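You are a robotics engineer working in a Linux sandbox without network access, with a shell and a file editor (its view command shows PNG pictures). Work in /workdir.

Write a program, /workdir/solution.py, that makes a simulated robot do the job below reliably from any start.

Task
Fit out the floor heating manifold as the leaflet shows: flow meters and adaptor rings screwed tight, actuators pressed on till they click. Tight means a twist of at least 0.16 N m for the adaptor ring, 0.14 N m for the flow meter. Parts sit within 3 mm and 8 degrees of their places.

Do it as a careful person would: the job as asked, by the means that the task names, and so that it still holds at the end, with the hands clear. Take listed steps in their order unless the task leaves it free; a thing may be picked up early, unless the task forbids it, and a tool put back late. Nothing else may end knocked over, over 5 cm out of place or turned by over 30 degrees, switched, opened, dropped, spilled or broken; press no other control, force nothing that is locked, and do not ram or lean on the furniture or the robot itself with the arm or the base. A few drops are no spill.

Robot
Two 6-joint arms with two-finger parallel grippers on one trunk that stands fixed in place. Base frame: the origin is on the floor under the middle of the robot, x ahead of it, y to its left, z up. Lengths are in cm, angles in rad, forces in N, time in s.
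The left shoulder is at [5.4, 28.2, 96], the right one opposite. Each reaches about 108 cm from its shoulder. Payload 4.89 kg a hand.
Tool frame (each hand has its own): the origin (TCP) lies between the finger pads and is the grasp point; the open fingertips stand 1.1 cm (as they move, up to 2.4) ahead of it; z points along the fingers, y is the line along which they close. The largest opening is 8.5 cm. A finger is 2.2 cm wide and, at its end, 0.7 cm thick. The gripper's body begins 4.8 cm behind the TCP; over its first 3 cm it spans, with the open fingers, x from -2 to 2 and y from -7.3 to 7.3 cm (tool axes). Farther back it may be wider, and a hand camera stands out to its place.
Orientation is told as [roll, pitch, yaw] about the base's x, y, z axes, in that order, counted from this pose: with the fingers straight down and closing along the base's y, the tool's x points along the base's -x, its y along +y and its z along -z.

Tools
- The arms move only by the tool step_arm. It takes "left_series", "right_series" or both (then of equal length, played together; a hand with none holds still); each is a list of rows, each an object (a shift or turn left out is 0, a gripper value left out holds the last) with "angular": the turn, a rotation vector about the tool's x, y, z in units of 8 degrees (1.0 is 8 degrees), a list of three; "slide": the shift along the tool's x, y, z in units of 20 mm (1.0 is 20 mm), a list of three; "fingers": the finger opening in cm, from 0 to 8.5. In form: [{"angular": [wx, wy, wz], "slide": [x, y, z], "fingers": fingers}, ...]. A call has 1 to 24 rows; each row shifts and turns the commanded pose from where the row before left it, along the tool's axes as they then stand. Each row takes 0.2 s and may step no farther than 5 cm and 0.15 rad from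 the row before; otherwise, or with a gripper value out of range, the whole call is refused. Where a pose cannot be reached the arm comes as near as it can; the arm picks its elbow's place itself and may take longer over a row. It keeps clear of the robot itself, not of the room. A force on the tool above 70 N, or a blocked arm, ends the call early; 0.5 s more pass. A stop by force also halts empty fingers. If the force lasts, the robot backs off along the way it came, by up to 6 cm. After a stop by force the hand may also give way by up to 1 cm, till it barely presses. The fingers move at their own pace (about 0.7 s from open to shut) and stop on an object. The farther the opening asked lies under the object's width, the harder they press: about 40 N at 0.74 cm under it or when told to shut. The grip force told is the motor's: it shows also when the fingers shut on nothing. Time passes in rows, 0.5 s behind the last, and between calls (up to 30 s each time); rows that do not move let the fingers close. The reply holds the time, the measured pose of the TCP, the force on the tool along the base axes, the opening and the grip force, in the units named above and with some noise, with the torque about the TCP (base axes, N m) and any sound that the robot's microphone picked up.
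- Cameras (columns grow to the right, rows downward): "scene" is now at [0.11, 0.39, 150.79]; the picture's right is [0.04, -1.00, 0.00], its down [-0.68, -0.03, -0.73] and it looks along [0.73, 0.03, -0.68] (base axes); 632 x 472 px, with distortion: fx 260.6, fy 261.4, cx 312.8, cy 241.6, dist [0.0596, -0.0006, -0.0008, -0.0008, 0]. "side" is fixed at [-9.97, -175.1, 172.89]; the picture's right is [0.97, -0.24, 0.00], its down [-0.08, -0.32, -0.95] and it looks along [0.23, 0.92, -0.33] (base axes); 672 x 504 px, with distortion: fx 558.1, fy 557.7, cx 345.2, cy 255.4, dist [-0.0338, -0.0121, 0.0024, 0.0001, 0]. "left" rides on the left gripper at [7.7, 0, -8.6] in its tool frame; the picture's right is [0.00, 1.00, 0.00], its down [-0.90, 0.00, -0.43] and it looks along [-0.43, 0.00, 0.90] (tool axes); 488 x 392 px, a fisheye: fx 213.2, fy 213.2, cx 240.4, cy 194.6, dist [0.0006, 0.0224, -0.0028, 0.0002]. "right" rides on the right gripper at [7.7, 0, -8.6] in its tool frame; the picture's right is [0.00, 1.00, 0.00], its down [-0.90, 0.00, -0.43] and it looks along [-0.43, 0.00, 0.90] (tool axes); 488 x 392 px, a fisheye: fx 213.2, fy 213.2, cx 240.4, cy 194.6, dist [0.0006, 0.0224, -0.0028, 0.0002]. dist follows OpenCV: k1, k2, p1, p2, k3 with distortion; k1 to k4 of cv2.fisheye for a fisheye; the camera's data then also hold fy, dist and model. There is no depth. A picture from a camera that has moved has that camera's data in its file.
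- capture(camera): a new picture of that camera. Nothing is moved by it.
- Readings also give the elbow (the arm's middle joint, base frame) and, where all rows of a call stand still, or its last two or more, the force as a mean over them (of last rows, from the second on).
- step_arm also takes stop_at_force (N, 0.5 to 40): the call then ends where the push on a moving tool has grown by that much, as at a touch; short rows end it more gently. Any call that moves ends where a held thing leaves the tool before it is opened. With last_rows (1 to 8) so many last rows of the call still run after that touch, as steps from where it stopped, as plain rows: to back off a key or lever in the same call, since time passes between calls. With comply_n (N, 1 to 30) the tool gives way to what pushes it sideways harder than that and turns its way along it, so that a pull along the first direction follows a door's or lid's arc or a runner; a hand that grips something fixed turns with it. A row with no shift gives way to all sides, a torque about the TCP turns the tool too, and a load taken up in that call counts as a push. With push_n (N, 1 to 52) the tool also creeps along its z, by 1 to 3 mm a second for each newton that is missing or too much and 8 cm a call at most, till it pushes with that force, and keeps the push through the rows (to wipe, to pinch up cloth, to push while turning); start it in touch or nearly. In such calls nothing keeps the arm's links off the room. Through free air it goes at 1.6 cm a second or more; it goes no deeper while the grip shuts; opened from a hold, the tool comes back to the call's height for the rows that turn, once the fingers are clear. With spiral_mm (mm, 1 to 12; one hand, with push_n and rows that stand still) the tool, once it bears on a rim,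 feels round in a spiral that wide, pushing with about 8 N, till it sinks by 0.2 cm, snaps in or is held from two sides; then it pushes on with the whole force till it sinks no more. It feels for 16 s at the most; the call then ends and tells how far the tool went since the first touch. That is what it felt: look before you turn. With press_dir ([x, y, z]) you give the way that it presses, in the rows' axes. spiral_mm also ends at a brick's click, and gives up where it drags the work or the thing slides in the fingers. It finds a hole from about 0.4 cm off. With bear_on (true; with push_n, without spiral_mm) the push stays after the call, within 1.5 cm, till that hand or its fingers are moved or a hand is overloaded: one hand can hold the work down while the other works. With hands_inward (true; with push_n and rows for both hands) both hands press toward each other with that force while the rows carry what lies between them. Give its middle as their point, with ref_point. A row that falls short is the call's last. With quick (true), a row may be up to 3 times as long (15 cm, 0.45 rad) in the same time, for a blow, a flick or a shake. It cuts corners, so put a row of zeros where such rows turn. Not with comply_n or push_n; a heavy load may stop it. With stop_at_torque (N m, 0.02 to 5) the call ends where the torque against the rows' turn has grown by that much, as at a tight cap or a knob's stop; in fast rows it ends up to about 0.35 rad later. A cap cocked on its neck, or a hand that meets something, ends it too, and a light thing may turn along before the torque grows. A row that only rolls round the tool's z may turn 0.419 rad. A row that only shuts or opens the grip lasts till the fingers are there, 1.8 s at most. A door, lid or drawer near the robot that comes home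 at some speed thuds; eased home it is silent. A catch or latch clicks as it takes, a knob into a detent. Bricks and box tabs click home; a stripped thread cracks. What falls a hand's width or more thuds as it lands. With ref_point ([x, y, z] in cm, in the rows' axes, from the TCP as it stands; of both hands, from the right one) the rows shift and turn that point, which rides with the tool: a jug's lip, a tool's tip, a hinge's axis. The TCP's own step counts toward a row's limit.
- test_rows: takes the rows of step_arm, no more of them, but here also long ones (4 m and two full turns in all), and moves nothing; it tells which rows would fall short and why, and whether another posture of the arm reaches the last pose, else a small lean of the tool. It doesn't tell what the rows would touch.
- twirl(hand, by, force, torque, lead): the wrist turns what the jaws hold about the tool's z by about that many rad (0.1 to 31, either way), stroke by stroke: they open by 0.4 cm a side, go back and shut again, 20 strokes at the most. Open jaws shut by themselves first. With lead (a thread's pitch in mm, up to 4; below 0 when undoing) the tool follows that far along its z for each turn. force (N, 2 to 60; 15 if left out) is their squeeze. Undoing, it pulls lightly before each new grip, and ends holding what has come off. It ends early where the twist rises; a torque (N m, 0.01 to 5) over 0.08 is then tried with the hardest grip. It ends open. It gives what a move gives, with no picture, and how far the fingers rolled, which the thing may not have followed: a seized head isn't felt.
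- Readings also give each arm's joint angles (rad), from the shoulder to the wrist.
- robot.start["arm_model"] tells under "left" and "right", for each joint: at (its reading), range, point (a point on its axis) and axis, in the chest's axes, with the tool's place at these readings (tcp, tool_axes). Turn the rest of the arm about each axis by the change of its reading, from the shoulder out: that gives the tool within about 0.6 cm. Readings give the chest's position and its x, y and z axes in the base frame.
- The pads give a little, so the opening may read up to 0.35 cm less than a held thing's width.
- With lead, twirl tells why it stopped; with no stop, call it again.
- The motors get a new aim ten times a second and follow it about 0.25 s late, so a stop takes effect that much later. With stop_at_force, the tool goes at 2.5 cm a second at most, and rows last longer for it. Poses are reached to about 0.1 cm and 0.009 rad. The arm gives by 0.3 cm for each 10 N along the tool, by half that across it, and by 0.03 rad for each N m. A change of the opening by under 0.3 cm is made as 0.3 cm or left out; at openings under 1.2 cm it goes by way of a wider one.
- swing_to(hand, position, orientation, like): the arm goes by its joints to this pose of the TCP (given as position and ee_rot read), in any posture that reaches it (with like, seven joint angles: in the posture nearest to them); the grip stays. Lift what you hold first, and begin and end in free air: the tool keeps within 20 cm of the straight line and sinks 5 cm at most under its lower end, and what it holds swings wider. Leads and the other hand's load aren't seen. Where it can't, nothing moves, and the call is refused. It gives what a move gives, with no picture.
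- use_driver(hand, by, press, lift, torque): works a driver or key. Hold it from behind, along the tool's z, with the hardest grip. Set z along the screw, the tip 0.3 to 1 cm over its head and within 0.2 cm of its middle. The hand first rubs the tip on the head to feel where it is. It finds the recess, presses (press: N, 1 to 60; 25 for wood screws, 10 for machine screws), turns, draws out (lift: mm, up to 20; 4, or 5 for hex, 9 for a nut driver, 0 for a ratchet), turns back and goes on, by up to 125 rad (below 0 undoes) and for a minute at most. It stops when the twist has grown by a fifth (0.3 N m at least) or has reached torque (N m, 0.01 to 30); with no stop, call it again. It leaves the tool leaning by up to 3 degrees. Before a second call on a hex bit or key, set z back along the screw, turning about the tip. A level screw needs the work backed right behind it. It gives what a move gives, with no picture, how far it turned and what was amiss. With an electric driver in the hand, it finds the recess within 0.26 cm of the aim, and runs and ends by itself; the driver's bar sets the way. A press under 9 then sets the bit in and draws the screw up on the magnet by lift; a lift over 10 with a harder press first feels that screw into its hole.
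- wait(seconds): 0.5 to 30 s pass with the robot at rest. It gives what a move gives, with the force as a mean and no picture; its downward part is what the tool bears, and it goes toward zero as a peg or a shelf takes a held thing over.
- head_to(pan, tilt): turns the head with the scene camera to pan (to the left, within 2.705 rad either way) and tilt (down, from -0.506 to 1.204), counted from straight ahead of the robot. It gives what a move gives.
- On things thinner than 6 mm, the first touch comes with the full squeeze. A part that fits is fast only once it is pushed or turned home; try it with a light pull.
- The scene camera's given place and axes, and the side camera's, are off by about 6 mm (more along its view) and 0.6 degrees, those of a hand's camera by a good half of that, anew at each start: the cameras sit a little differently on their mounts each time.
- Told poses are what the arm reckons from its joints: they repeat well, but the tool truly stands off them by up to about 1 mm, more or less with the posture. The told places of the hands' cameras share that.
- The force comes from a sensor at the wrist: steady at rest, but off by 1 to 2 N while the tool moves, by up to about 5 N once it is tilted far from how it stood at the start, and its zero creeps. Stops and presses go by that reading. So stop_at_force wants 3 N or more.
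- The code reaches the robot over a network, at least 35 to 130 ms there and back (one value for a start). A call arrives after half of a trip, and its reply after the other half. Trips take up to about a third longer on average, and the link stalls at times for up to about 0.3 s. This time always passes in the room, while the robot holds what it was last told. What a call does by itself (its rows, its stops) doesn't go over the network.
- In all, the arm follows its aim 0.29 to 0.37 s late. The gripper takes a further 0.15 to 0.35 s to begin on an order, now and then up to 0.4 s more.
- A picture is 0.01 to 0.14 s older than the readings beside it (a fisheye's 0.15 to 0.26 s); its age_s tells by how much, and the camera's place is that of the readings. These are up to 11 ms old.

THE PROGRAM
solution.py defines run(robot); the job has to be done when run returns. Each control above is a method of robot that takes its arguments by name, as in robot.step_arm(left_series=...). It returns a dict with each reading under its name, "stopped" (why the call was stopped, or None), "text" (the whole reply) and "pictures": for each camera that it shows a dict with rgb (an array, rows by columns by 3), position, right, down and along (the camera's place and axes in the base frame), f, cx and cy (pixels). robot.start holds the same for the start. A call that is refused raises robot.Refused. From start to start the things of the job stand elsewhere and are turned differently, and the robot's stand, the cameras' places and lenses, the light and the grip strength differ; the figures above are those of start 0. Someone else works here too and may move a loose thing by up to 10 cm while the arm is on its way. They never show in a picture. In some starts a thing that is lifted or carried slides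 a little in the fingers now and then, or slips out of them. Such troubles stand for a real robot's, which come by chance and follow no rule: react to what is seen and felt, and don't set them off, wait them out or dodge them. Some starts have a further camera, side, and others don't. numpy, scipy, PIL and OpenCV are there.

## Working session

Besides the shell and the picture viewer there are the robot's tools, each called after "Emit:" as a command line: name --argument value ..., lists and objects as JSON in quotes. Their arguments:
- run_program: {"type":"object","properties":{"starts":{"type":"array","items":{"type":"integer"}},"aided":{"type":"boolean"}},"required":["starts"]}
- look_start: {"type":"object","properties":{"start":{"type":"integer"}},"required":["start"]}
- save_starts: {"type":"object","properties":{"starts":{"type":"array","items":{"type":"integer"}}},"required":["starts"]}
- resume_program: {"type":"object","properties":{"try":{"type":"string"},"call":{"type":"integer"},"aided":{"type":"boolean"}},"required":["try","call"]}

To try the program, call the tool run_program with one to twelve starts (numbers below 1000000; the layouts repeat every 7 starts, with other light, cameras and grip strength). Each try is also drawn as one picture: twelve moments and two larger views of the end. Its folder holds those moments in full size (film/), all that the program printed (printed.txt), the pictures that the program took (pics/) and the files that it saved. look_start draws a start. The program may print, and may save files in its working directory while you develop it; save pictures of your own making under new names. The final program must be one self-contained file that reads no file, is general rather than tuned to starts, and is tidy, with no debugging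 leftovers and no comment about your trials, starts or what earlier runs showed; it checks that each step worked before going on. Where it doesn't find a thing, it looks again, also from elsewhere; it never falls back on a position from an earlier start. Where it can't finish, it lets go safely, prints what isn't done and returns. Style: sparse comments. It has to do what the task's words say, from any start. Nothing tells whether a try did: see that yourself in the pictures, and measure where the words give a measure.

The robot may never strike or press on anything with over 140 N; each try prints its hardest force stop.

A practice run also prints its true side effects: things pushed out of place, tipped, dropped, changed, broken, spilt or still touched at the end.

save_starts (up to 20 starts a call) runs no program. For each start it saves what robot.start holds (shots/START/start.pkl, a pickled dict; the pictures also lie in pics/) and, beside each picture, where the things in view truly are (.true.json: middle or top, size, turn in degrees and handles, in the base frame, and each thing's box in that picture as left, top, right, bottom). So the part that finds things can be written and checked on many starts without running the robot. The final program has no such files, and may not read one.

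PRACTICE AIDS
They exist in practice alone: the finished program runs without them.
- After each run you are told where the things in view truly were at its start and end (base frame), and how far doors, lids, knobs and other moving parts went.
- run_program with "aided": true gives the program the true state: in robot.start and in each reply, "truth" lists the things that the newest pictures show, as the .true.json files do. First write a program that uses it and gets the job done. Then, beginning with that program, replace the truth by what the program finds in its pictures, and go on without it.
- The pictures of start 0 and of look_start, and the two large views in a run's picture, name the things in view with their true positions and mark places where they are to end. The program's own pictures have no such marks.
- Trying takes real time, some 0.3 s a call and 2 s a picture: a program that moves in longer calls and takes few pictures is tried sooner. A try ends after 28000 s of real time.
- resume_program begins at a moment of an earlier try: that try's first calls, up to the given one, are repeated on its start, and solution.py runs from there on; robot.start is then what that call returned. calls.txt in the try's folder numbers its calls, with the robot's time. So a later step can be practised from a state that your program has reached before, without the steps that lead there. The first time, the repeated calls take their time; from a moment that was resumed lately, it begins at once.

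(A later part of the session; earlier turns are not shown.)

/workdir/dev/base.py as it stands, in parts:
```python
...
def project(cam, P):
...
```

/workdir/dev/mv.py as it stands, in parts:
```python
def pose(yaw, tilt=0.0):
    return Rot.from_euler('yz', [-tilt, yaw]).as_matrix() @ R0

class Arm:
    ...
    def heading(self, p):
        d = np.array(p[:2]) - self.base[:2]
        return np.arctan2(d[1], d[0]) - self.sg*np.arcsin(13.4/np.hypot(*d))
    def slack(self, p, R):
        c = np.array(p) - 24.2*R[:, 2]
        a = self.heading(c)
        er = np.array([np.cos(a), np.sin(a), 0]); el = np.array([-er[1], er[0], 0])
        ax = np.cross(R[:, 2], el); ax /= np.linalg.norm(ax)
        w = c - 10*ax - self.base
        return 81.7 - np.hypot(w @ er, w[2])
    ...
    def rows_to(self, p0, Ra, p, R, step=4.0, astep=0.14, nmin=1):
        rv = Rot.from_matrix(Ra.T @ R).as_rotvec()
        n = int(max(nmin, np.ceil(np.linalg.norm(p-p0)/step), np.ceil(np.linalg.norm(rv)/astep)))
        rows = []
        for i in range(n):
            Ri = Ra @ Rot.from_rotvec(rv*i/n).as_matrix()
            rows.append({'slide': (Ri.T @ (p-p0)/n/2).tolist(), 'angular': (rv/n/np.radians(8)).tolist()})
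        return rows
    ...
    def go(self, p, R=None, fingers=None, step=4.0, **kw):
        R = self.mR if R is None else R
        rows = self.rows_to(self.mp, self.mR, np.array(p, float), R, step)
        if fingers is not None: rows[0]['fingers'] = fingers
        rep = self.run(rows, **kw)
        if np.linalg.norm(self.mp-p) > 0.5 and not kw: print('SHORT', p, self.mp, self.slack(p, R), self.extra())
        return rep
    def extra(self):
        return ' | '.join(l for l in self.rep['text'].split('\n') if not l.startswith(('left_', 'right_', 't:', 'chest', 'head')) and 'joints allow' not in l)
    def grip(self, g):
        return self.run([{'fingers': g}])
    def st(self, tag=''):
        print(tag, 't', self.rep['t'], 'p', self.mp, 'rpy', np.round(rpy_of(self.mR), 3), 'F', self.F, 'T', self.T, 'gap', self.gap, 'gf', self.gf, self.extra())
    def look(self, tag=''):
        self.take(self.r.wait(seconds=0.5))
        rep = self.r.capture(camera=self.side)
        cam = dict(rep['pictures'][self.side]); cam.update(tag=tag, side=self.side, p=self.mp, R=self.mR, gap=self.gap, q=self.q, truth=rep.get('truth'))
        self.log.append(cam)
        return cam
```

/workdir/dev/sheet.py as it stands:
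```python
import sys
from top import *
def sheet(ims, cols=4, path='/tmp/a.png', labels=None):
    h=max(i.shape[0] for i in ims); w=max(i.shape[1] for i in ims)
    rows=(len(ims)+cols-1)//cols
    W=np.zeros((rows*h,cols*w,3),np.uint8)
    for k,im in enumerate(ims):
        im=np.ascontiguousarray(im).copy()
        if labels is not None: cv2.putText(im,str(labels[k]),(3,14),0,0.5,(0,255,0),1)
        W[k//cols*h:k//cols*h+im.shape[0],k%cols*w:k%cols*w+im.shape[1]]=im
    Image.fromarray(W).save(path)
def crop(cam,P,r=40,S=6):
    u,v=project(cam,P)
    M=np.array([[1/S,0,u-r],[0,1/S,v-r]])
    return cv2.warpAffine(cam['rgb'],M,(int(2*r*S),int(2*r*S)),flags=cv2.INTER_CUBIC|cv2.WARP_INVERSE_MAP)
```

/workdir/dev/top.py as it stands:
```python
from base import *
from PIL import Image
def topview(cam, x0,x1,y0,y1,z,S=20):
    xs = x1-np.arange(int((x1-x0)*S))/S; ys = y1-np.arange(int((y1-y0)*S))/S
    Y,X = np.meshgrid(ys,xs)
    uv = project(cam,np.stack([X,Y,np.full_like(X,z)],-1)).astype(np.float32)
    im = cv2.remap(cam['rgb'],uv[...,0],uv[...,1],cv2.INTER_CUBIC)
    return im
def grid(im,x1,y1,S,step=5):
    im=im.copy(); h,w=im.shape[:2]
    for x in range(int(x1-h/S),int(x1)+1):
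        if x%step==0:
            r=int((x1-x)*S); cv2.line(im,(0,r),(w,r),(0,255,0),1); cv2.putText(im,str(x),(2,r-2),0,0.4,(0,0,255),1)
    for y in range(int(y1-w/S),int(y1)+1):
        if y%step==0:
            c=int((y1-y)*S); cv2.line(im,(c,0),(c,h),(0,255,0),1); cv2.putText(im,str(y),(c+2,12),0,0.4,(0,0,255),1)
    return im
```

View /tmp/a.png

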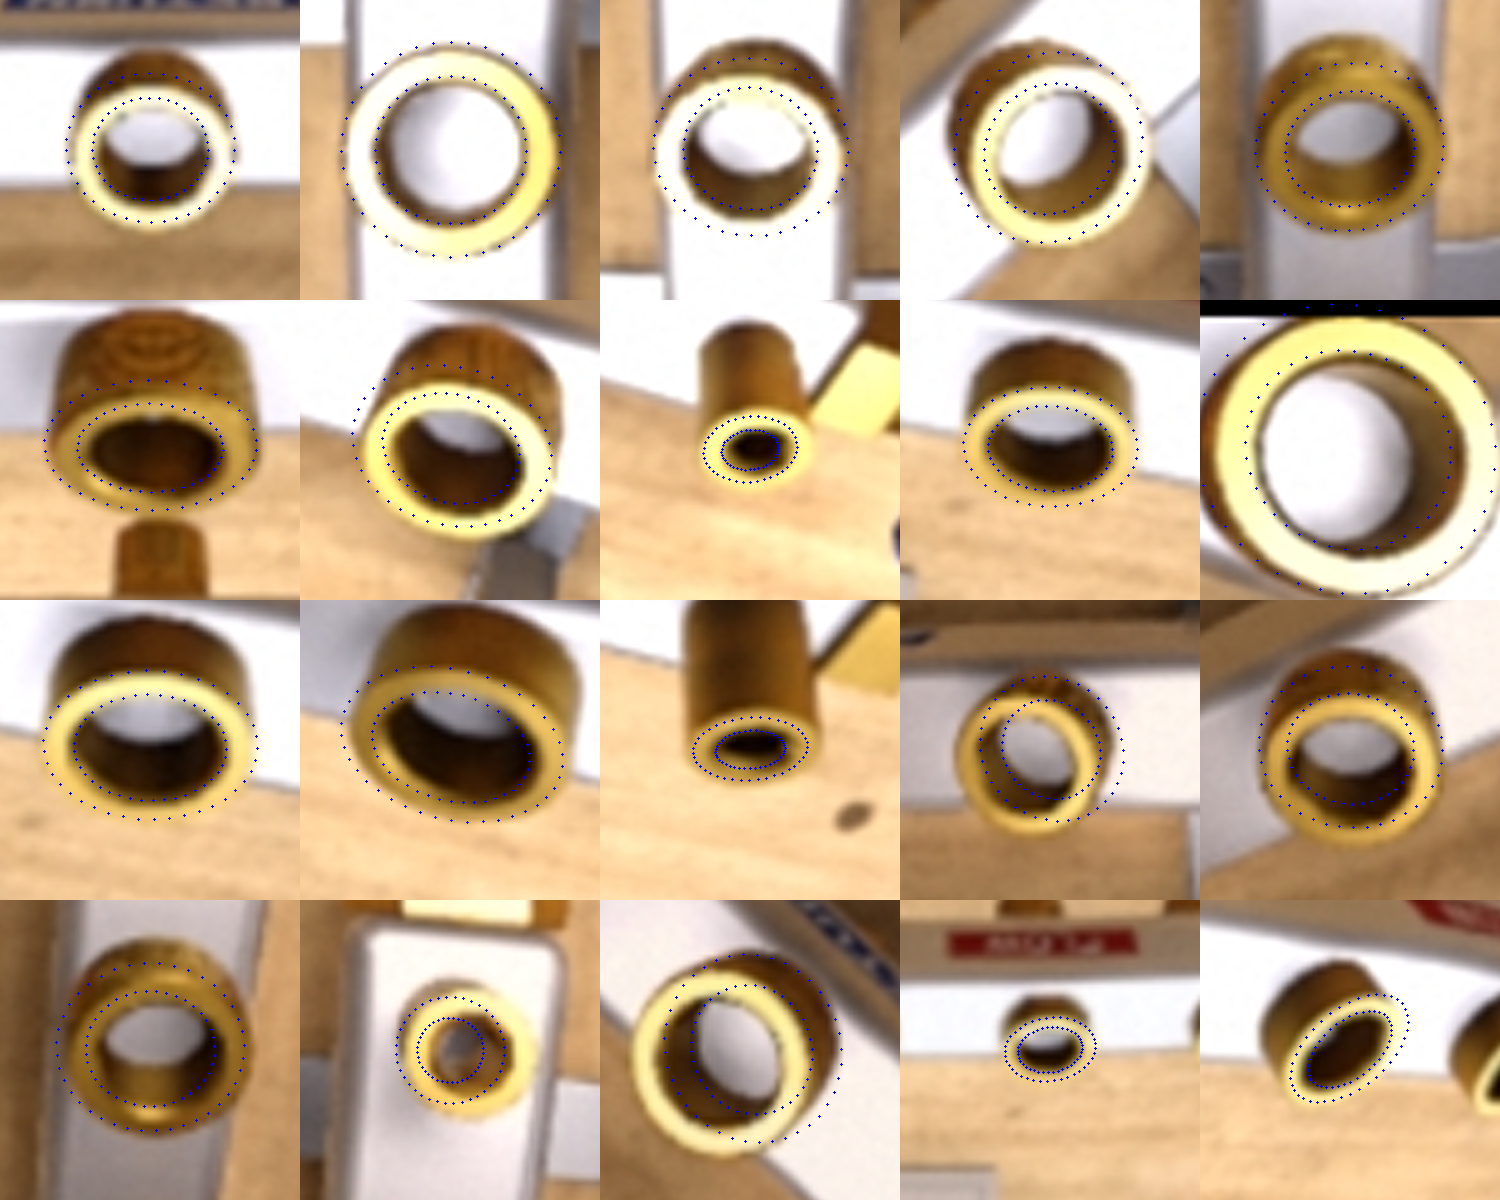

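```bash
cd /workdir/dev; cat > lathe.py <<'EOF'
from sheet import *
def samp(im,uv):
    sh=uv.shape[:-1]; uv=uv.reshape(-1,1,2).astype(np.float32)
    out=[cv2.remap(im,uv[i:i+30000],None,cv2.INTER_LINEAR,borderMode=cv2.BORDER_REPLICATE) for i in range(0,len(uv),30000)]
    return np.concatenate(out).reshape(*sh,-1)
def corr(c,d):
    M=np.array([c['right'],c['down'],c['along']]).T
    M2=M@Rot.from_rotvec(d[3:6]).as_matrix()
    o=dict(c); o.update(position=c['position']+M@d[:3],right=M2[:,0],down=M2[:,1],along=M2[:,2])
    if len(d)>6: o.update(f=c['f']+d[6],fy=c['fy']+d[6],cx=c['cx']+d[7],cy=c['cy']+d[8])
    return o
def outline(solid, lines, eye, N=40, vis=True):
    A=np.linspace(0,2*np.pi,N,endpoint=False); U=np.stack([np.cos(A),np.sin(A),0*A],1); TT=np.stack([-np.sin(A),np.cos(A),0*A],1)
    P,T=[],[]; Z=np.array([0,0,1.])
    for r,z in [(r,z) for r,a,b in solid for z in (a,b)]+list(lines):
        P.append(r*U+z*Z); T.append(TT)
    d=np.hypot(*eye[:2]); a0=np.arctan2(eye[1],eye[0])
    for r,a,b in solid:
        for s in (-1,1):
            t=a0+s*np.arccos(min(r/d,1)); z=a+(b-a)*np.linspace(.15,.85,5)
            P.append(np.stack([r*np.cos(t)+0*z,r*np.sin(t)+0*z,z],1)); T.append(np.tile(Z,(5,1)))
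    P,T=np.vstack(P),np.vstack(T)
    D=eye-P; seen=np.ones(len(P),bool)
    for r,a,b in solid:
        t1,t2=(a+.01-P[:,2])/D[:,2],(b-.01-P[:,2])/D[:,2]
        lo,hi=np.maximum(np.minimum(t1,t2),0),np.maximum(t1,t2)
        t=np.clip(-(P[:,:2]*D[:,:2]).sum(1)/((D[:,:2]**2).sum(1)+1e-9),lo,hi)
        seen&=~((hi>lo)&(np.linalg.norm(P[:,:2]+t[:,None]*D[:,:2],axis=1)<r-.02))
    return P,T,seen
def nrm(c,P,T):
    uv=project(c,P); t=project(c,P+0.01*T)-uv; t/=np.linalg.norm(t,axis=1)[:,None]+1e-12
    return uv,np.stack([t[:,1],-t[:,0]],1)
def load(path):
    L=pickle.load(open(path,'rb'))
    for c in L: c['im']=cv2.GaussianBlur(c['rgb'].astype(np.float32),(0,0),0.6)
    return L
def over(c,P,center,r=30,S=5):
    im=crop(c,center,r,S); o=project(c,center)
    for p in project(c,P): cv2.circle(im,tuple(np.round((p-o+r)*S).astype(int)),1,(0,255,255),-1)
    return im
EOF
cat > geo0.py <<'EOF'
from lathe import *
from scipy.optimize import least_squares
np.set_printoptions(suppress=True,linewidth=170)
L=load('../runs/003_start0/log.pkl')
m=cv2.dilate((np.max([L[i]['rgb'].max(2) for i in range(21)],0)<120).astype(np.uint8),np.ones((7,7),np.uint8))
m2=cv2.dilate((np.max([L[i]['rgb'].max(2) for i in range(25,36)],0)<120).astype(np.uint8),np.ones((7,7),np.uint8))
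for c in L: c['mask']=m if c['side']=='right' else m2
# g: x,y,yaw,sep,pitch,pock, zr,zf,zpr,zpf, ro_r,ri_r,ro_f,ri_f,ro_p,ri_p, hr,hf,hp
g0=np.array([79,-1.2,0,11,6,12,83.4,85.2,84,86.2,1.5,1.0,1.35,0.95,0.72,0.42,1.4,1.2,2.0])
def feats(g):
    out=[]
    Rz=Rot.from_euler('z',g[2]).as_matrix(); o=np.array([g[0],g[1],0])
    for b in (0,1):
        for k in (-1,0,1): out.append((o+Rz@[b*g[3],k*g[4],g[6+b]],g[10+2*b],g[11+2*b],g[16+b]))
        out.append((o+Rz@[b*g[3],g[5],g[8+b]],g[14],g[15],g[18]))
    return out
def pts(f,c):
    P,T,s=outline([(f[1],-f[3],0)],[(f[2],0)],c['position']-f[0]); return P+f[0],T,s
def ok(c,uv):
    return (samp(c['mask'],uv)[:,0]==0)&(uv[:,0]>4)&(uv[:,0]<483)&(uv[:,1]>4)&(uv[:,1]<387)
views=list(range(0,14))+list(range(32,36))
def search(c,f,w):
    P,T,s=pts(f,c); uv,n=nrm(c,P[s],T[s])
    d=f[0]-c['position']; 
    if ok(c,uv).mean()<0.95 or -d[2]/np.linalg.norm(d)<0.5: return None
    s=np.arange(-w,w+.1,0.5); D=np.stack(np.meshgrid(s,s),-1).reshape(-1,1,2)
    gr=np.linalg.norm(samp(c['im'],uv+D+.7*n)-samp(c['im'],uv+D-.7*n),axis=-1)
    sc=np.sqrt(gr).mean(1)
    return project(c,f[0])+D[sc.argmax(),0]
x=np.r_[g0,np.zeros(12)]
dl=lambda x,c: x[19:25] if c['side']=='right' else x[25:31]
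for w in (16,8,4):
    obs=[]
    for i in views:
        for k,f in enumerate(feats(x)):
            q=search(corr(L[i],dl(x,L[i])),f,w)
            if q is not None: obs.append((i,k,q))
    def res(x):
        F=feats(x); C={i:corr(L[i],dl(x,L[i])) for i in views}
        return np.r_[np.concatenate([project(C[i],F[k][0])-q for i,k,q in obs]),(x[10:19]-g0[10:19])*100]
    r=least_squares(res,x,loss='soft_l1',f_scale=0.7); x=r.x
    print(len(obs),np.round(x,3),np.median(abs(r.fun)))
for w in (2.5,1.5,1.5):
    obs=[]
    for i in views:
        c=corr(L[i],dl(x,L[i]))
        for k,f in enumerate(feats(x)):
            d=f[0]-c['position']
            if -d[2]/np.linalg.norm(d)<0.5: continue
            P,T,vis=pts(f,c);uv,n=nrm(c,P,T); s=np.arange(-w,w+.01,0.125)
            q=uv[:,None]+s[:,None]*n[:,None]
            gr=np.linalg.norm(samp(c['im'],q+.5*n[:,None])-samp(c['im'],q-.5*n[:,None]),axis=-1)
            j=gr.argmax(1); good=vis&ok(c,uv)&(j>0)&(j<len(s)-1)&(gr.max(1)>12)
            obs.append((i,k,good,q[np.arange(len(q)),j],n))
    def res(x):
        F=feats(x); C={i:corr(L[i],dl(x,L[i])) for i in views}
        return np.concatenate([((project(C[i],pts(F[k],C[i])[0])-q)*n).sum(1)[g] for i,k,g,q,n in obs])
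    r=least_squares(res,x,loss='cauchy',f_scale=0.5); x=r.x
    print(len(r.fun),np.round(x,3),np.median(abs(r.fun)))
np.save('x0.npy',x)
ims=[]
for i,k in [(1,1),(3,0),(3,1),(5,2),(6,1),(7,1),(9,2),(9,3),(10,5),(11,1),(11,5),(13,6),(13,7),(32,2),(33,2),(34,2),(34,3),(35,1),(0,5),(14,4)]:
    c=corr(L[i],dl(x,L[i])); f=feats(x)[k]; P,T,s=pts(f,c); ims.append(over(c,P[s],f[0],30,4))
sheet(ims,5)
EOF
python3 geo0.py
```

```text
92 [79.448 -1.453 -0.    10.95   5.987 11.955 83.619 85.273 84.111 86.139  1.5    1.     1.35   0.95   0.72   0.42   1.4    1.2    2.    -0.303 -0.02   0.353  0.003 -0.002
  0.001  0.316  0.015  0.431 -0.002  0.003 -0.007] 0.29148496009349856
92 [79.451 -1.476  0.002 10.97   5.99  11.928 83.588 85.208 84.072 86.093  1.5    1.     1.35   0.95   0.72   0.42   1.4    1.2    2.    -0.316 -0.06   0.42   0.002 -0.002
  0.001  0.37   0.003  0.505 -0.001 -0.    -0.007] 0.30018989545033037
92 [79.456 -1.469  0.    10.94   5.987 11.933 83.665 85.302 84.129 86.159  1.5    1.     1.35   0.95   0.72   0.42   1.4    1.2    2.    -0.31  -0.007  0.355  0.003 -0.002
  0.001  0.375  0.066  0.435 -0.    -0.    -0.007] 0.32414268068563956
9223 [79.436 -1.47  -0.    10.963  5.996 11.915 83.649 85.236 84.201 86.178  1.45   1.015  1.369  0.975  0.765  0.45   1.573  1.099  2.15  -0.317 -0.057  0.389  0.002 -0.001
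  0.001  0.463  0.062  0.526  0.001 -0.004 -0.006] 0.5000846778951575
8808 [79.429 -1.471 -0.    10.977  5.997 11.918 83.663 85.232 84.232 86.193  1.441  1.019  1.377  0.981  0.799  0.458  1.609  1.098  2.132 -0.311 -0.056  0.391  0.002 -0.001
  0.002  0.488  0.066  0.52   0.001 -0.005 -0.006] 0.39454432645466486
8776 [79.423 -1.472  0.    10.99   5.999 11.937 83.667 85.226 84.273 86.22   1.436  1.021  1.378  0.985  0.837  0.486  1.621  1.102  2.134 -0.31  -0.059  0.394  0.002 -0.001
  0.002  0.507  0.044  0.517  0.001 -0.006 -0.007] 0.3813188905872834
```

View /tmp/a.png

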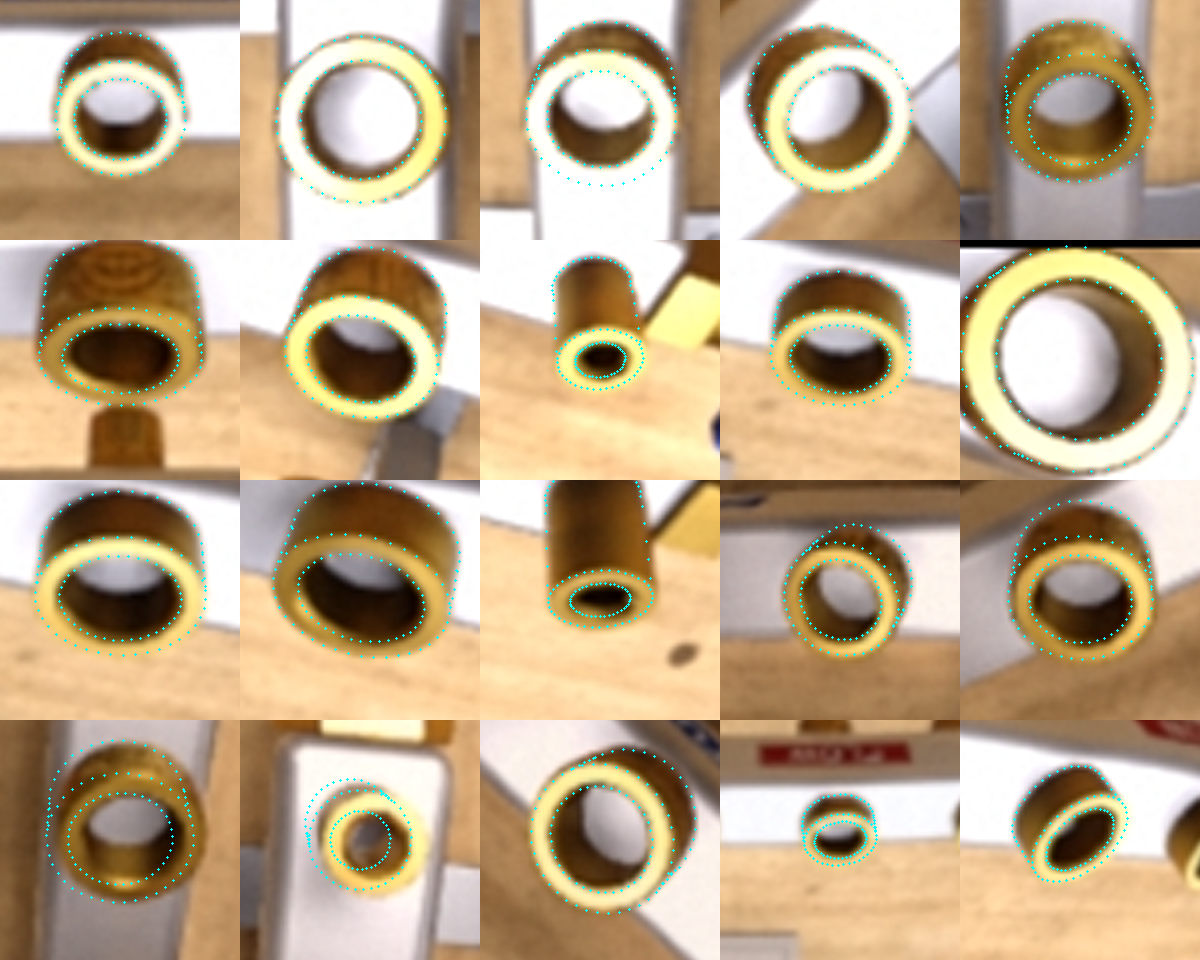

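```bash
cd /workdir/dev; cat > geo1.py <<'EOF'
from lathe import *
from scipy.optimize import least_squares
np.set_printoptions(suppress=True,linewidth=170)
L=load('../runs/003_start0/log.pkl'); x0=np.load('x0.npy')
m=cv2.dilate((np.max([L[i]['rgb'].max(2) for i in range(21)],0)<120).astype(np.uint8),np.ones((7,7),np.uint8))
m2=cv2.dilate((np.max([L[i]['rgb'].max(2) for i in range(25,36)],0)<120).astype(np.uint8),np.ones((7,7),np.uint8))
dL=np.array([0.33,0.0,0.43,-0.002,0.002,-0.007])
for i,c in enumerate(L):
    c['mask']=m if c['side']=='right' else m2
    L[i]=corr(c,x0[19:25] if c['side']=='right' else dL)
def ok(c,uv): return (samp(c['mask'],uv)[:,0]==0)&(uv[:,0]>4)&(uv[:,0]<483)&(uv[:,1]>4)&(uv[:,1]<387)
M={
'collar':(lambda g:([(g[0],0,2.2)],[(g[1],2.2)]),[1.65,.85],[(18,(73.1,-26.3,74)),(19,(73.1,-26.3,74)),(19,(68.3,-33.7,74))]),
'ring':(lambda g:([(g[0],0,g[1]),(g[2],g[1],1.9)],[(g[3],1.9)]),[1.88,1.2,1.6,1.1],[(26,(72,26.7,74)),(27,(72,26.7,74)),(29,(72,26.7,74))]),
'insert':(lambda g:([(g[0],0,g[1]),(g[2],g[1],g[3]),(g[4],g[3],3.0)],[]),[.88,1.6,1.05,2.5,.17],[(27,(64.1,27.3,74)),(28,(72.6,37,74)),(29,(72.6,37,74))]),
'act':(lambda g:([(g[0],0,g[1]),(g[2],g[1],g[3])],[(g[4],g[3]+.05)]),[2.0,1.3,2.1,5.1,.75],[(30,(86.3,29.2,74)),(31,(86.3,29.2,74)),(30,(90.1,36.6,74))]),
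'thermo':(lambda g:([(g[0],g[1],3.3)],[(g[2],3.3)]),[1.95,2.1,1.6],[(15,(92.7,-26.7,74.6)),(16,(92.7,-26.7,74.6)),(16,(94,-19.9,74.6))]),
'meter':(lambda g:([(g[0],g[1],g[2]),(g[3],g[2],6.4)],[]),[1.2,1.6,3.0,.75],[(16,(97.7,-29.7,75.6)),(16,(98.8,-24.3,75.6)),(15,(98.8,-24.3,75.6))]),
}
ims=[]
for name,(f,g0,V) in M.items():
    ng=len(g0); x=np.r_[g0,np.array([p[:2] for i,p in V]).ravel()]
    def pts(x,j):
        o=np.r_[x[ng+2*j:ng+2*j+2],V[j][1][2]]; P,T,s=outline(*f(x[:ng]),L[V[j][0]]['position']-o); return P+o,T,s
    for j,(i,p) in enumerate(V):
        s=np.arange(-.4,.41,.04); best=[]
        P,T,v=pts(x,j)
        for a in s:
            for b in s:
                uv,n=nrm(L[i],P[v]+[a,b,0],T[v]); best.append((np.sqrt(np.linalg.norm(samp(L[i]['im'],uv+.7*n)-samp(L[i]['im'],uv-.7*n),axis=-1)).mean(),a,b))
        x[ng+2*j:ng+2*j+2]+=max(best)[1:]
    for w in (2.5,2,1.5):
        obs=[]
        for j,(i,p) in enumerate(V):
            c=L[i];P,T,vis=pts(x,j);uv,n=nrm(c,P,T); s=np.arange(-w,w+.01,0.125)
            q=uv[:,None]+s[:,None]*n[:,None]
            gr=np.linalg.norm(samp(c['im'],q+.5*n[:,None])-samp(c['im'],q-.5*n[:,None]),axis=-1)
            k=gr.argmax(1); obs.append((c,vis&ok(c,uv)&(k>0)&(k<len(s)-1)&(gr.max(1)>8),q[np.arange(len(q)),k],n))
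        r=least_squares(lambda x:np.r_[np.concatenate([((project(c,pts(x,j)[0])-q)*n).sum(1)[g] for j,(c,g,q,n) in enumerate(obs)]),(x[:ng]-g0)*3],x,loss='cauchy',f_scale=.5); x=r.x
    print(name,np.round(x,2),np.median(abs(r.fun)))
    for j,(i,p) in enumerate(V):
        P,T,s=pts(x,j); cen=P.mean(0); rr=max(25,np.abs(project(L[i],P)-project(L[i],cen)).max()*1.25); ims.append(over(L[i],P[s],cen,rr,150/rr))
sheet(ims,6)
EOF
python3 geo1.py
```

```text
collar [  1.67   0.86  73.05 -26.22  73.03 -26.2   68.2  -33.64] 0.2968793747736966
ring [ 1.94  1.15  1.6   1.12 72.   26.63 72.05 26.65 72.12 26.68] 0.3305355739564294
insert [ 0.84  1.63  1.03  2.49  0.17 64.22 27.27 72.62 37.01 72.66 37.02] 0.4387469643057051
act [ 2.13  1.38  2.12  5.    0.82 86.4  29.14 86.36 29.13 90.09 36.58] 0.3370153706482375
thermo [  1.94   1.94   1.64  92.71 -26.69  92.68 -26.66  93.96 -19.71] 0.23521010691352112
meter [  1.24   1.89   3.02   0.8   97.59 -29.62  98.6  -24.25  98.67 -24.26] 0.24829585308017169
```

View /tmp/a.png

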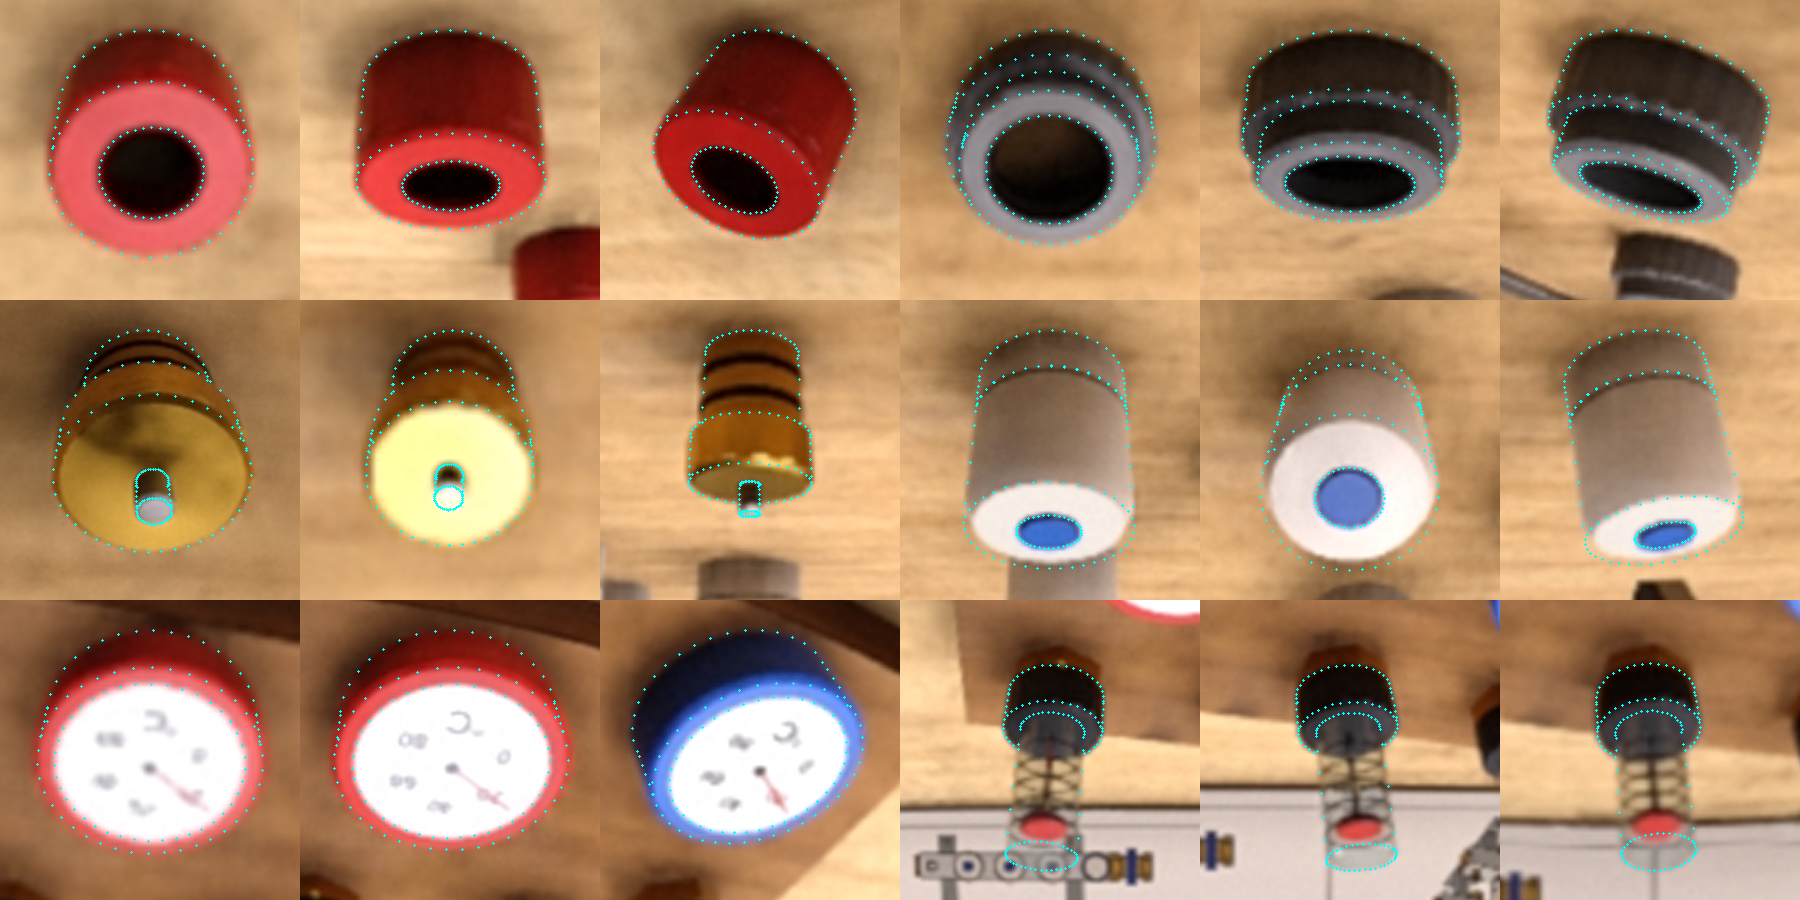

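```bash
cd /workdir/dev
python3 - <<'EOF'
exec(open('base.py').read()); exec(open('mv.py').read())
L=pickle.load(open('../runs/003_start0/log.pkl','rb'))
class Fk: start=pickle.load(open('../shots/0/start.pkl','rb'))
A={s:Arm(Fk,s) for s in ('left','right')}
for i in (0,1,9,10,11,13,15,16,31,32):
    c=L[i]; print(i,round(A[c['side']].slack(c['p'],c['R']),2), round(81.7-np.sqrt(42.5**2+39.2**2+2*42.5*39.2*np.cos(c['q'][3])),2), c['q'])
print(A['right'].slack([90,-1,86.5],pose(0)))
EOF
cat > mv2.py <<'EOF'

def tip(g):
    return np.sqrt(5.75**2-(g/2-0.57)**2)-3.3
def hold_offset(width, zlow, tilt):
    # part's foot in the tool frame
    e = min(0.9*np.tan(tilt), 0.6)
    h = zlow+(1.1-e)*np.sin(tilt)
    return np.array([e, 0, tip(width)])+h*np.array([np.sin(tilt), 0, np.cos(tilt)])
Z = np.array([0, 0, 1.0])
BIAS = {'right': np.array([-0.042, 0.086, 0.056]), 'left': np.array([0.077, -0.045, 0.026])}
class Arm2(Arm):
    def take(self, rep):
        Arm.take(self, rep); self.mp = self.mp+BIAS[self.side]
        return rep
    def at(self, foot, yaw, tilt, off, **kw):
        R = pose(yaw, tilt)
        return self.go(np.array(foot)-R@off, R, **kw)
    def foot(self, off): return np.round(self.mp+self.mR@off, 2)
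    def rel(self, d, n=1, **kw):
        return self.run([{'slide': (self.mR.T@np.array(d)/n/2).tolist()}]*n, **kw)
    def near(self, P):
        T = self.r.capture(camera=self.side).get('truth') if False else self.rep.get('truth')
        return [(t['name'], t['centre'], t['yaw'], t['tilt'], t['foot_top_z']) for t in T or [] if np.hypot(*(np.array(t['centre'])-P)[:2]) < 2.5]
    def turn(self, off, a, dz, n, **kw):
        p, R = self.mp.copy(), self.mR.copy(); c = p+R@off; rows = []
        for i in range(1, n+1):
            R2 = Rot.from_euler('z', a*i/n).as_matrix()@self.mR
            p2 = c+Z*dz*i/n-R2@off
            rows += self.rows_to(p, R, p2, R2, 5, 0.149); p, R = p2, R2
        return self.run(rows, **kw)
EOF
cat > ex3.py <<'EOF'
def run(robot):
    np.set_printoptions(suppress=True)
    R = Arm2(robot,'right'); L = Arm2(robot,'left')
    L.go([55,45,110])
    src = np.array([98.75,-24.27,75.6]); dst = np.array([90.41,-7.47,85.2])
    tilt = 0.3; off = hold_offset(2.4, 1.5, tilt)
    y0 = R.heading(src); y1 = R.heading(dst)
    R.at(src+Z*10, y0, tilt, off, fingers=4.0)
    R.at(src+Z*6, y0, tilt, off); R.look('pre')
    R.at(src, y0, tilt, off, step=1.5); R.st('down'); R.look('down')
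    R.grip(1.5); R.st('grip'); R.look('grip'); print(R.near(src))
    R.rel([0,0,3],3); R.st('lift'); R.look('lift'); print(R.near(src), R.foot(off))
    R.rel([0,0,10],4)
    R.at(dst+Z*1.5, y1, tilt, off); R.look('over'); R.st('over'); print(R.near(dst), R.foot(off))
    R.at(dst+Z*0.3, y1, tilt, off); F0=R.F
    for i in range(14):
        R.rel([0,0,-0.1]); R.take(robot.wait(seconds=0.5)); print(R.foot(off), R.F, R.T, R.extra(), R.near(dst))
        if R.F[2]-F0[2] > 6: break
    R.look('in'); print(R.near(dst))
    for i in range(2):
        R.run([{}]*2); print('zero', R.foot(off), R.F)
    R.turn(off, 0.8, 0, 6); R.st('back'); print(R.near(dst))
    for s in range(7):
        for i in range(8):
            R.turn(off, -0.2, -0.005, 2); print(s, R.foot(off), R.F, R.T, R.extra(), R.near(dst))
            if abs(R.T[2]) > 0.2: break
        else:
            R.grip(3.4); R.look('open'); print(R.near(dst)); R.turn(off, 1.6, 0, 12); R.grip(1.5); R.st('regrip'); continue
        break
    R.grip(4); R.look('end'); print(R.near(dst))
    R.rel([0,0,6],3); R.look('end')
    pickle.dump(R.log+L.log, open('log.pkl','wb'))
EOF
cat base.py mv.py mv2.py ex3.py > ../solution.py
```

```text
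0 8.86 8.86 [0.321 0.723 0.    0.941 1.663 1.569 0.321]
1 7.24 7.22 [0.356 0.89  0.    0.848 1.742 1.573 0.358]
9 10.28 10.3 [0.459 0.885 0.    1.016 2.204 1.59  0.058]
10 8.05 8.1 [0.318 0.944 0.    0.899 2.236 1.571 0.016]
11 4.8 4.79 [0.311 1.068 0.    0.689 2.059 1.578 0.016]
13 3.88 3.86 [0.41  1.14  0.    0.618 2.255 1.58  0.012]
15 8.33 8.35 [ 0.03   1.002  0.     0.913  2.119  1.567 -0.005]
16 13.59 13.58 [0.017 0.988 0.    1.171 2.854 1.571 0.005]
31 10.45 10.5 [-0.003  0.909  0.     1.026  1.939  1.574 -0.009]
32 8.72 8.73 [0.239 0.813 0.    0.934 1.747 1.567 0.244]
-2.105735816972242
```

Emit:
run_program --starts '[0]' --aided true

```text
start 0: the program ran to its end; ended at 148 s after 131 calls; force stops 0; side effects: none; picture: runs/004_start0/film.png
truly, at the start (base frame, cm): valve insert middle [72.6, 37.0, 75.5], turned -69.0 degrees; locking collar middle [80.4, -22.7, 75.1], turned -83.0 degrees; valve insert middle [64.1, 27.3, 75.5], turned -83.0 degrees; locking collar middle [73.1, -26.3, 75.1], turned -100.0 degrees; valve insert middle [73.1, 10.7, 75.5], turned -54.0 degrees; locking collar middle [68.3, -33.7, 75.1], turned -51.0 degrees; red thermometer middle [92.7, -26.7, 76.2], turned -101.0 degrees; blue thermometer middle [94.0, -19.9, 76.2], turned -101.0 degrees; adaptor ring middle [73.2, 43.7, 74.9], turned -122.0 degrees; zone actuator middle [94.7, 29.6, 76.6], turned -71.0 degrees; flow meter middle [99.8, -18.9, 78.8], turned -101.0 degrees; adaptor ring middle [72.0, 26.7, 74.9], turned -103.0 degrees; zone actuator middle [90.1, 36.6, 76.6], turned -111.0 degrees; flow meter middle [98.8, -24.3, 78.8], turned -101.0 degrees; adaptor ring middle [81.3, 19.7, 74.9], turned -63.0 degrees; zone actuator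 middle [86.3, 29.2, 76.6], turned -91.0 degrees
truly, at the end (base frame, cm): valve insert middle [72.6, 37.0, 75.5], turned -69.0 degrees; locking collar middle [80.4, -22.7, 75.1], turned -83.0 degrees; valve insert middle [64.1, 27.3, 75.5], turned -83.0 degrees; locking collar middle [73.1, -26.3, 75.1], turned -100.0 degrees; valve insert middle [73.1, 10.7, 75.5], turned -54.0 degrees; locking collar middle [68.3, -33.7, 75.1], turned -51.0 degrees; red thermometer middle [92.7, -26.7, 76.2], turned -101.0 degrees; blue thermometer middle [94.0, -19.9, 76.2], turned -101.0 degrees; adaptor ring middle [73.2, 43.7, 74.9], turned -122.0 degrees; zone actuator middle [94.7, 29.6, 76.6], turned -71.0 degrees; flow meter middle [99.8, -18.9, 78.8], turned -101.0 degrees; adaptor ring middle [72.0, 26.7, 74.9], turned -103.0 degrees; zone actuator middle [90.1, 36.6, 76.6], turned -111.0 degrees; flow meter middle [97.4, -7.1, 75.2], turned 105.0 degrees; adaptor ring middle [81.3, 19.7, 74.9], turned -63.0 degrees; zone actuator middle [86.3, 29.2, 76.6], turned -91.0 degrees
0.3  0.1 -0.2] [-0.02  0.   -0.05]  []
3 [90.29 -7.   84.68] [ 0.  -0.3 -0.2] [ 0.04  0.03 -0.03]  []
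3 [90.27 -6.96 84.73] [ 0.1  0.  -0.7] [ 0.02  0.01 -0.06]  []
3 [90.31 -7.03 84.74] [0.2 0.2 0.3] [-0.05  0.07 -0.05]  []
3 [90.34 -7.09 84.75] [ 0.3 -0.2 -0.6] [ 0.03  0.04 -0.02]  []
3 [90.35 -7.09 84.74] [ 0.  -0.2 -0.1] [ 0.01  0.   -0.01]  []
3 [90.33 -7.05 84.75] [ 0.5  0.4 -0.4] [-0.07  0.09 -0.05]  []
3 [90.26 -7.09 84.71] [ 0.1  0.3 -0.6] [-0.04  0.03 -0.01]  []
[]
regrip t 97.4 p [90.068 -7.564 88.936] rpy [ 0.001 -0.319  1.117] F [-0.7 -0.3 -0.5] T [ 0.08 -0.08 -0.05] gap 1.56 gf 0.1 
4 [90.34 -7.05 84.78] [-0.1 -0.1 -0.5] [ 0.02  0.   -0.03]  []
4 [90.35 -7.03 84.75] [-0.2 -0.9 -0.4] [ 0.14  0.   -0.03]  []
4 [90.32 -7.03 84.8 ] [-0.4 -0.6 -1.2] [ 0.08 -0.08 -0.01]  []
4 [90.36 -7.09 84.79] [-0.1  0.2 -0.8] [ 0.   -0.01 -0.05]  []
4 [90.33 -7.1  84.76] [ 0.2  0.2 -0.4] [-0.01  0.02 -0.05]  []
4 [90.33 -7.18 84.79] [ 0.  -0.1 -0.3] [ 0.01  0.02 -0.02]  []
4 [90.36 -7.14 84.7 ] [ 0.4  0.2 -0.6] [-0.01  0.06 -0.03]  []
4 [90.32 -7.03 84.75] [-0.2  0.1 -0.3] [-0.01 -0.04 -0.01]  []
[]
regrip t 112.8 p [90.118 -7.524 88.896] rpy [ 0.    -0.319  1.119] F [-0.8  0.2 -0.4] T [-0.02 -0.09 -0.07] gap 1.56 gf 0.0 
5 [90.37 -7.09 84.81] [-0.5  0.6 -0.7] [-0.06 -0.06 -0.06]  []
5 [90.3  -7.12 84.77] [-0.3 -0.4 -0.1] [ 0.02  0.01 -0.04]  []
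5 [90.35 -7.09 84.8 ] [ 0.  -0.3 -0.7] [ 0.06  0.01 -0.02]  []
5 [90.37 -7.17 84.79] [ 0.4 -0.3 -0.5] [0.04 0.05 0.01]  []
5 [90.34 -7.1  84.77] [-0.2 -0.8 -0.8] [ 0.12 -0.03  0.02]  []
5 [90.35 -7.17 84.79] [ 0.4  0.2 -0.2] [-0.02  0.07 -0.06]  []
5 [90.3  -7.09 84.76] [ 0.4 -0.1 -0.1] [ 0.02  0.08 -0.03]  []
5 [90.31 -7.16 84.79] [-0.3  0.5  0. ] [-0.06 -0.01 -0.05]  []
[]
regrip t 128.1 p [90.118 -7.644 88.946] rpy [ 0.004 -0.316  1.122] F [-1.1 -0.1 -0.7] T [ 0.03 -0.13 -0.1 ] gap 1.56 gf 0.1 
6 [90.36 -7.09 84.87] [-0.8 -0.1 -1. ] [ 0.04 -0.11 -0.07]  []
6 [90.36 -7.14 84.8 ] [-0.2 -0.1 -1. ] [ 0.03 -0.05 -0.02]  []
6 [90.39 -7.1  84.82] [-0.2  0.2 -0.5] [-0.01 -0.02 -0.06]  []
6 [90.37 -7.16 84.79] [-0.5 -0.2 -0.7] [ 0.05 -0.05 -0.04]  []
6 [90.39 -7.17 84.81] [ 0.5  0.2 -1. ] [ 0.01  0.05 -0.02]  []
6 [90.35 -7.14 84.85] [ 0.8  0.5 -0.5] [-0.06  0.11 -0.05]  []
6 [90.33 -7.21 84.82] [-0.3 -0.4 -0.7] [ 0.05 -0.06 -0.01]  []
6 [90.32 -7.16 84.77] [ 0.3  1.  -0.6] [-0.14  0.03 -0.04]  []
[]
regrip t 143.5 p [90.018 -7.654 88.956] rpy [-0.007 -0.318  1.124] F [-0.6 -0.5 -0.7] T [ 0.09 -0.06 -0.06] gap 1.52 gf 0.0 
[]
```

```bash
cd /workdir/dev; head -45 ../runs/004_start0/printed.txt | sed "s/'flow meter', //g" | cut -c1-210; python3 -c "
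from sheet import *
L=pickle.load(open('../runs/004_start0/log.pkl','rb'))
sheet([cv2.resize(c['rgb'][130:330,140:350],None,fx=2,fy=2,interpolation=cv2.INTER_CUBIC) for c in L[:8]],4,'/tmp/a.png',[c['tag'] for c in L])"
```

```text
down t 9.0 p [ 98.298 -24.334  79.996] rpy [-0.007 -0.3    0.054] F [-1.5  0.6  5.4] T [-0.28  0.05 -0.07] gap 4.04 gf 0.4 
grip t 11.4 p [ 98.268 -24.314  79.716] rpy [ 0.005 -0.302  0.051] F [-0.3  0.1 -1.2] T [ 0.   -0.06 -0.03] gap 2.48 gf 32.9 
[([98.8, -24.4, 78.8], -101.0, 0, [75.6, 82.1])]
stopped stopped in row 3 (right hand): the held thing left the tool; the commanded pose is now the measured one
lift t 13.7 p [ 98.288 -24.314  82.646] rpy [ 0.004 -0.302  0.051] F [-0.1 -0.6 -1.4] T [ 0.09  0.   -0.01] gap 1.6 gf 1.5 stopped in row 3 (right hand): the held thing left the tool; the commanded pose is now 
[([98.8, -24.4, 79.2], -102.0, 0, [76.0, 82.4])] [ 98.74 -24.27  78.5 ]
over t 19.3 p [90.028 -7.864 91.166] rpy [-0.017 -0.302  0.239] F [ 1.1 -8.   3.2] T [-0.46 -0.25 -0.15] gap 2.12 gf 23.8 
[([91.1, -8.5, 87.7], -107.0, 25, [84.0, 91.3])] [90.49 -7.82 87.03]
SHORT [89.97509901 -7.57681507 89.63257551] [89.928 -7.704 91.066] 7.351679117866752 
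[90.47 -7.6  86.93] [ -1.4 -12.5  25.4] [-0.69 -0.27 -0.17]  [([91.1, -8.4, 87.7], -107.0, 28, [84.0, 91.3])]
[90.48 -7.59 86.92] [ -1.7 -11.2  27.1] [-0.63 -0.27 -0.17]  [([91.1, -8.4, 87.7], -107.0, 28, [84.0, 91.3])]
[90.5  -7.57 86.92] [ -2.4 -11.1  28.6] [-0.6  -0.31 -0.16]  [([91.2, -8.4, 87.7], -107.0, 28, [84.0, 91.3])]
[90.52 -7.53 86.92] [ -2.5 -10.9  29.8] [-0.6  -0.31 -0.14]  [([91.2, -8.3, 87.7], -108.0, 28, [84.0, 91.3])]
[90.55 -7.48 86.88] [ -3.  -10.8  31.3] [-0.62 -0.34 -0.14]  [([91.2, -8.3, 87.7], -108.0, 29, [84.0, 91.3])]
[([91.2, -8.3, 87.7], -108.0, 29, [84.0, 91.3])]
zero [90.54 -7.46 86.87] [ -2.9 -10.4  31. ]
zero [90.54 -7.45 86.86] [ -3.  -10.5  31. ]
back t 35.0 p [90.288 -7.894 90.916] rpy [-0.005 -0.346  1.044] F [-0.2 -9.  30. ] T [-0.2  -0.43 -0.23] gap 2.24 gf 28.6 
[([91.6, -7.5, 87.6], -63.0, 29, [84.0, 91.2])]
0 [90.73 -7.25 86.64] [ 3.1 -6.2 27.3] [-0.19 -0.62 -0.11]  [([91.7, -7.4, 87.6], -66.0, 28, [84.0, 91.3])]
0 [90.7  -7.25 86.47] [ 3.2 -5.1 23.9] [-0.35 -0.59 -0.15]  [([91.7, -7.4, 87.6], -68.0, 28, [84.0, 91.3])]
0 [90.36 -6.91 85.41] [ 1.9 -1.   9.5] [ 0.06 -0.24 -0.06]  [([91.3, -6.6, 87.7], -50.0, 26, [84.1, 91.2])]
stopped stopped in row 2 (right hand): the held thing left the tool; the commanded pose is now the measured one
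0 [90.27 -7.04 84.59] [ 0.1 -0.3 -0.2] [ 0.04  0.04 -0.02] stopped in row 2 (right hand): the held thing left the tool; the commanded pose is now the measured one []
0 [90.28 -7.04 84.58] [ 0.3 -0.3 -0.2] [ 0.03  0.06 -0.02] heard: thud []
0 [90.32 -7.03 84.62] [ 0.6  0.3 -0.3] [-0.02  0.1  -0.04]  []
0 [90.32 -7.02 84.61] [ 0.5  0.3 -0.6] [-0.03  0.06 -0.05]  []
0 [90.29 -6.99 84.61] [ 0.   0.2 -0.7] [-0.03  0.02 -0.01]  []
[]
regrip t 50.9 p [90.078 -7.574 88.736] rpy [ 0.009 -0.325  1.122] F [-1.   0.9 -0.8] T [-0.1  -0.12 -0.11] gap 1.56 gf 0.0 
1 [90.23 -7.07 84.64] [-0.4  0.1 -0.5] [ 0.03 -0.02 -0.08]  []
1 [90.24 -7.05 84.62] [ 0.2 -0.3 -0.8] [ 0.06  0.   -0.03]  []
1 [90.29 -6.99 84.64] [ 0.2 -0.4 -0.9] [0.09 0.03 0.  ]  []
1 [90.29 -7.03 84.62] [-0.3 -0.1 -0.9] [ 0.03 -0.04 -0.04]  []
1 [90.28 -6.99 84.6 ] [ 0.1 -0.7 -0.2] [ 0.1   0.04 -0.01]  []
1 [90.28 -6.99 84.61] [ 0.3 -0.4 -0.6] [0.05 0.04 0.01]  []
1 [90.19 -6.95 84.58] [ 0.1  0.6 -0.1] [-0.06  0.05 -0.03]  []
1 [90.22 -6.95 84.65] [ 0.2  0.2 -0.4] [-0.02  0.05  0.  ]  []
[]
regrip t 66.8 p [90.018 -7.504 88.776] rpy [ 0.004 -0.319  1.121] F [-0.9 -0.2 -0.5] T [ 0.04 -0.12 -0.07] gap 1.56 gf 0.0 
2 [90.26 -7.   84.74] [-0.6  0.2 -1.2] [ 0.01 -0.08 -0.06]  []
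2 [90.25 -6.98 84.69] [-0.2 -0.5 -0.5] [ 0.08 -0.01 -0.02]  []
2 [90.25 -7.01 84.7 ] [-0.1  0.3 -0.5] [-0.03 -0.01 -0.05]  []
2 [90.23 -7.   84.7 ] [-0.2 -0.4 -0.4] [ 0.08  0.   -0.01]  []
2 [90.27 -6.93 84.67] [ 0.2 -0.1 -1. ] [ 0.02  0.01 -0.04]  []
```

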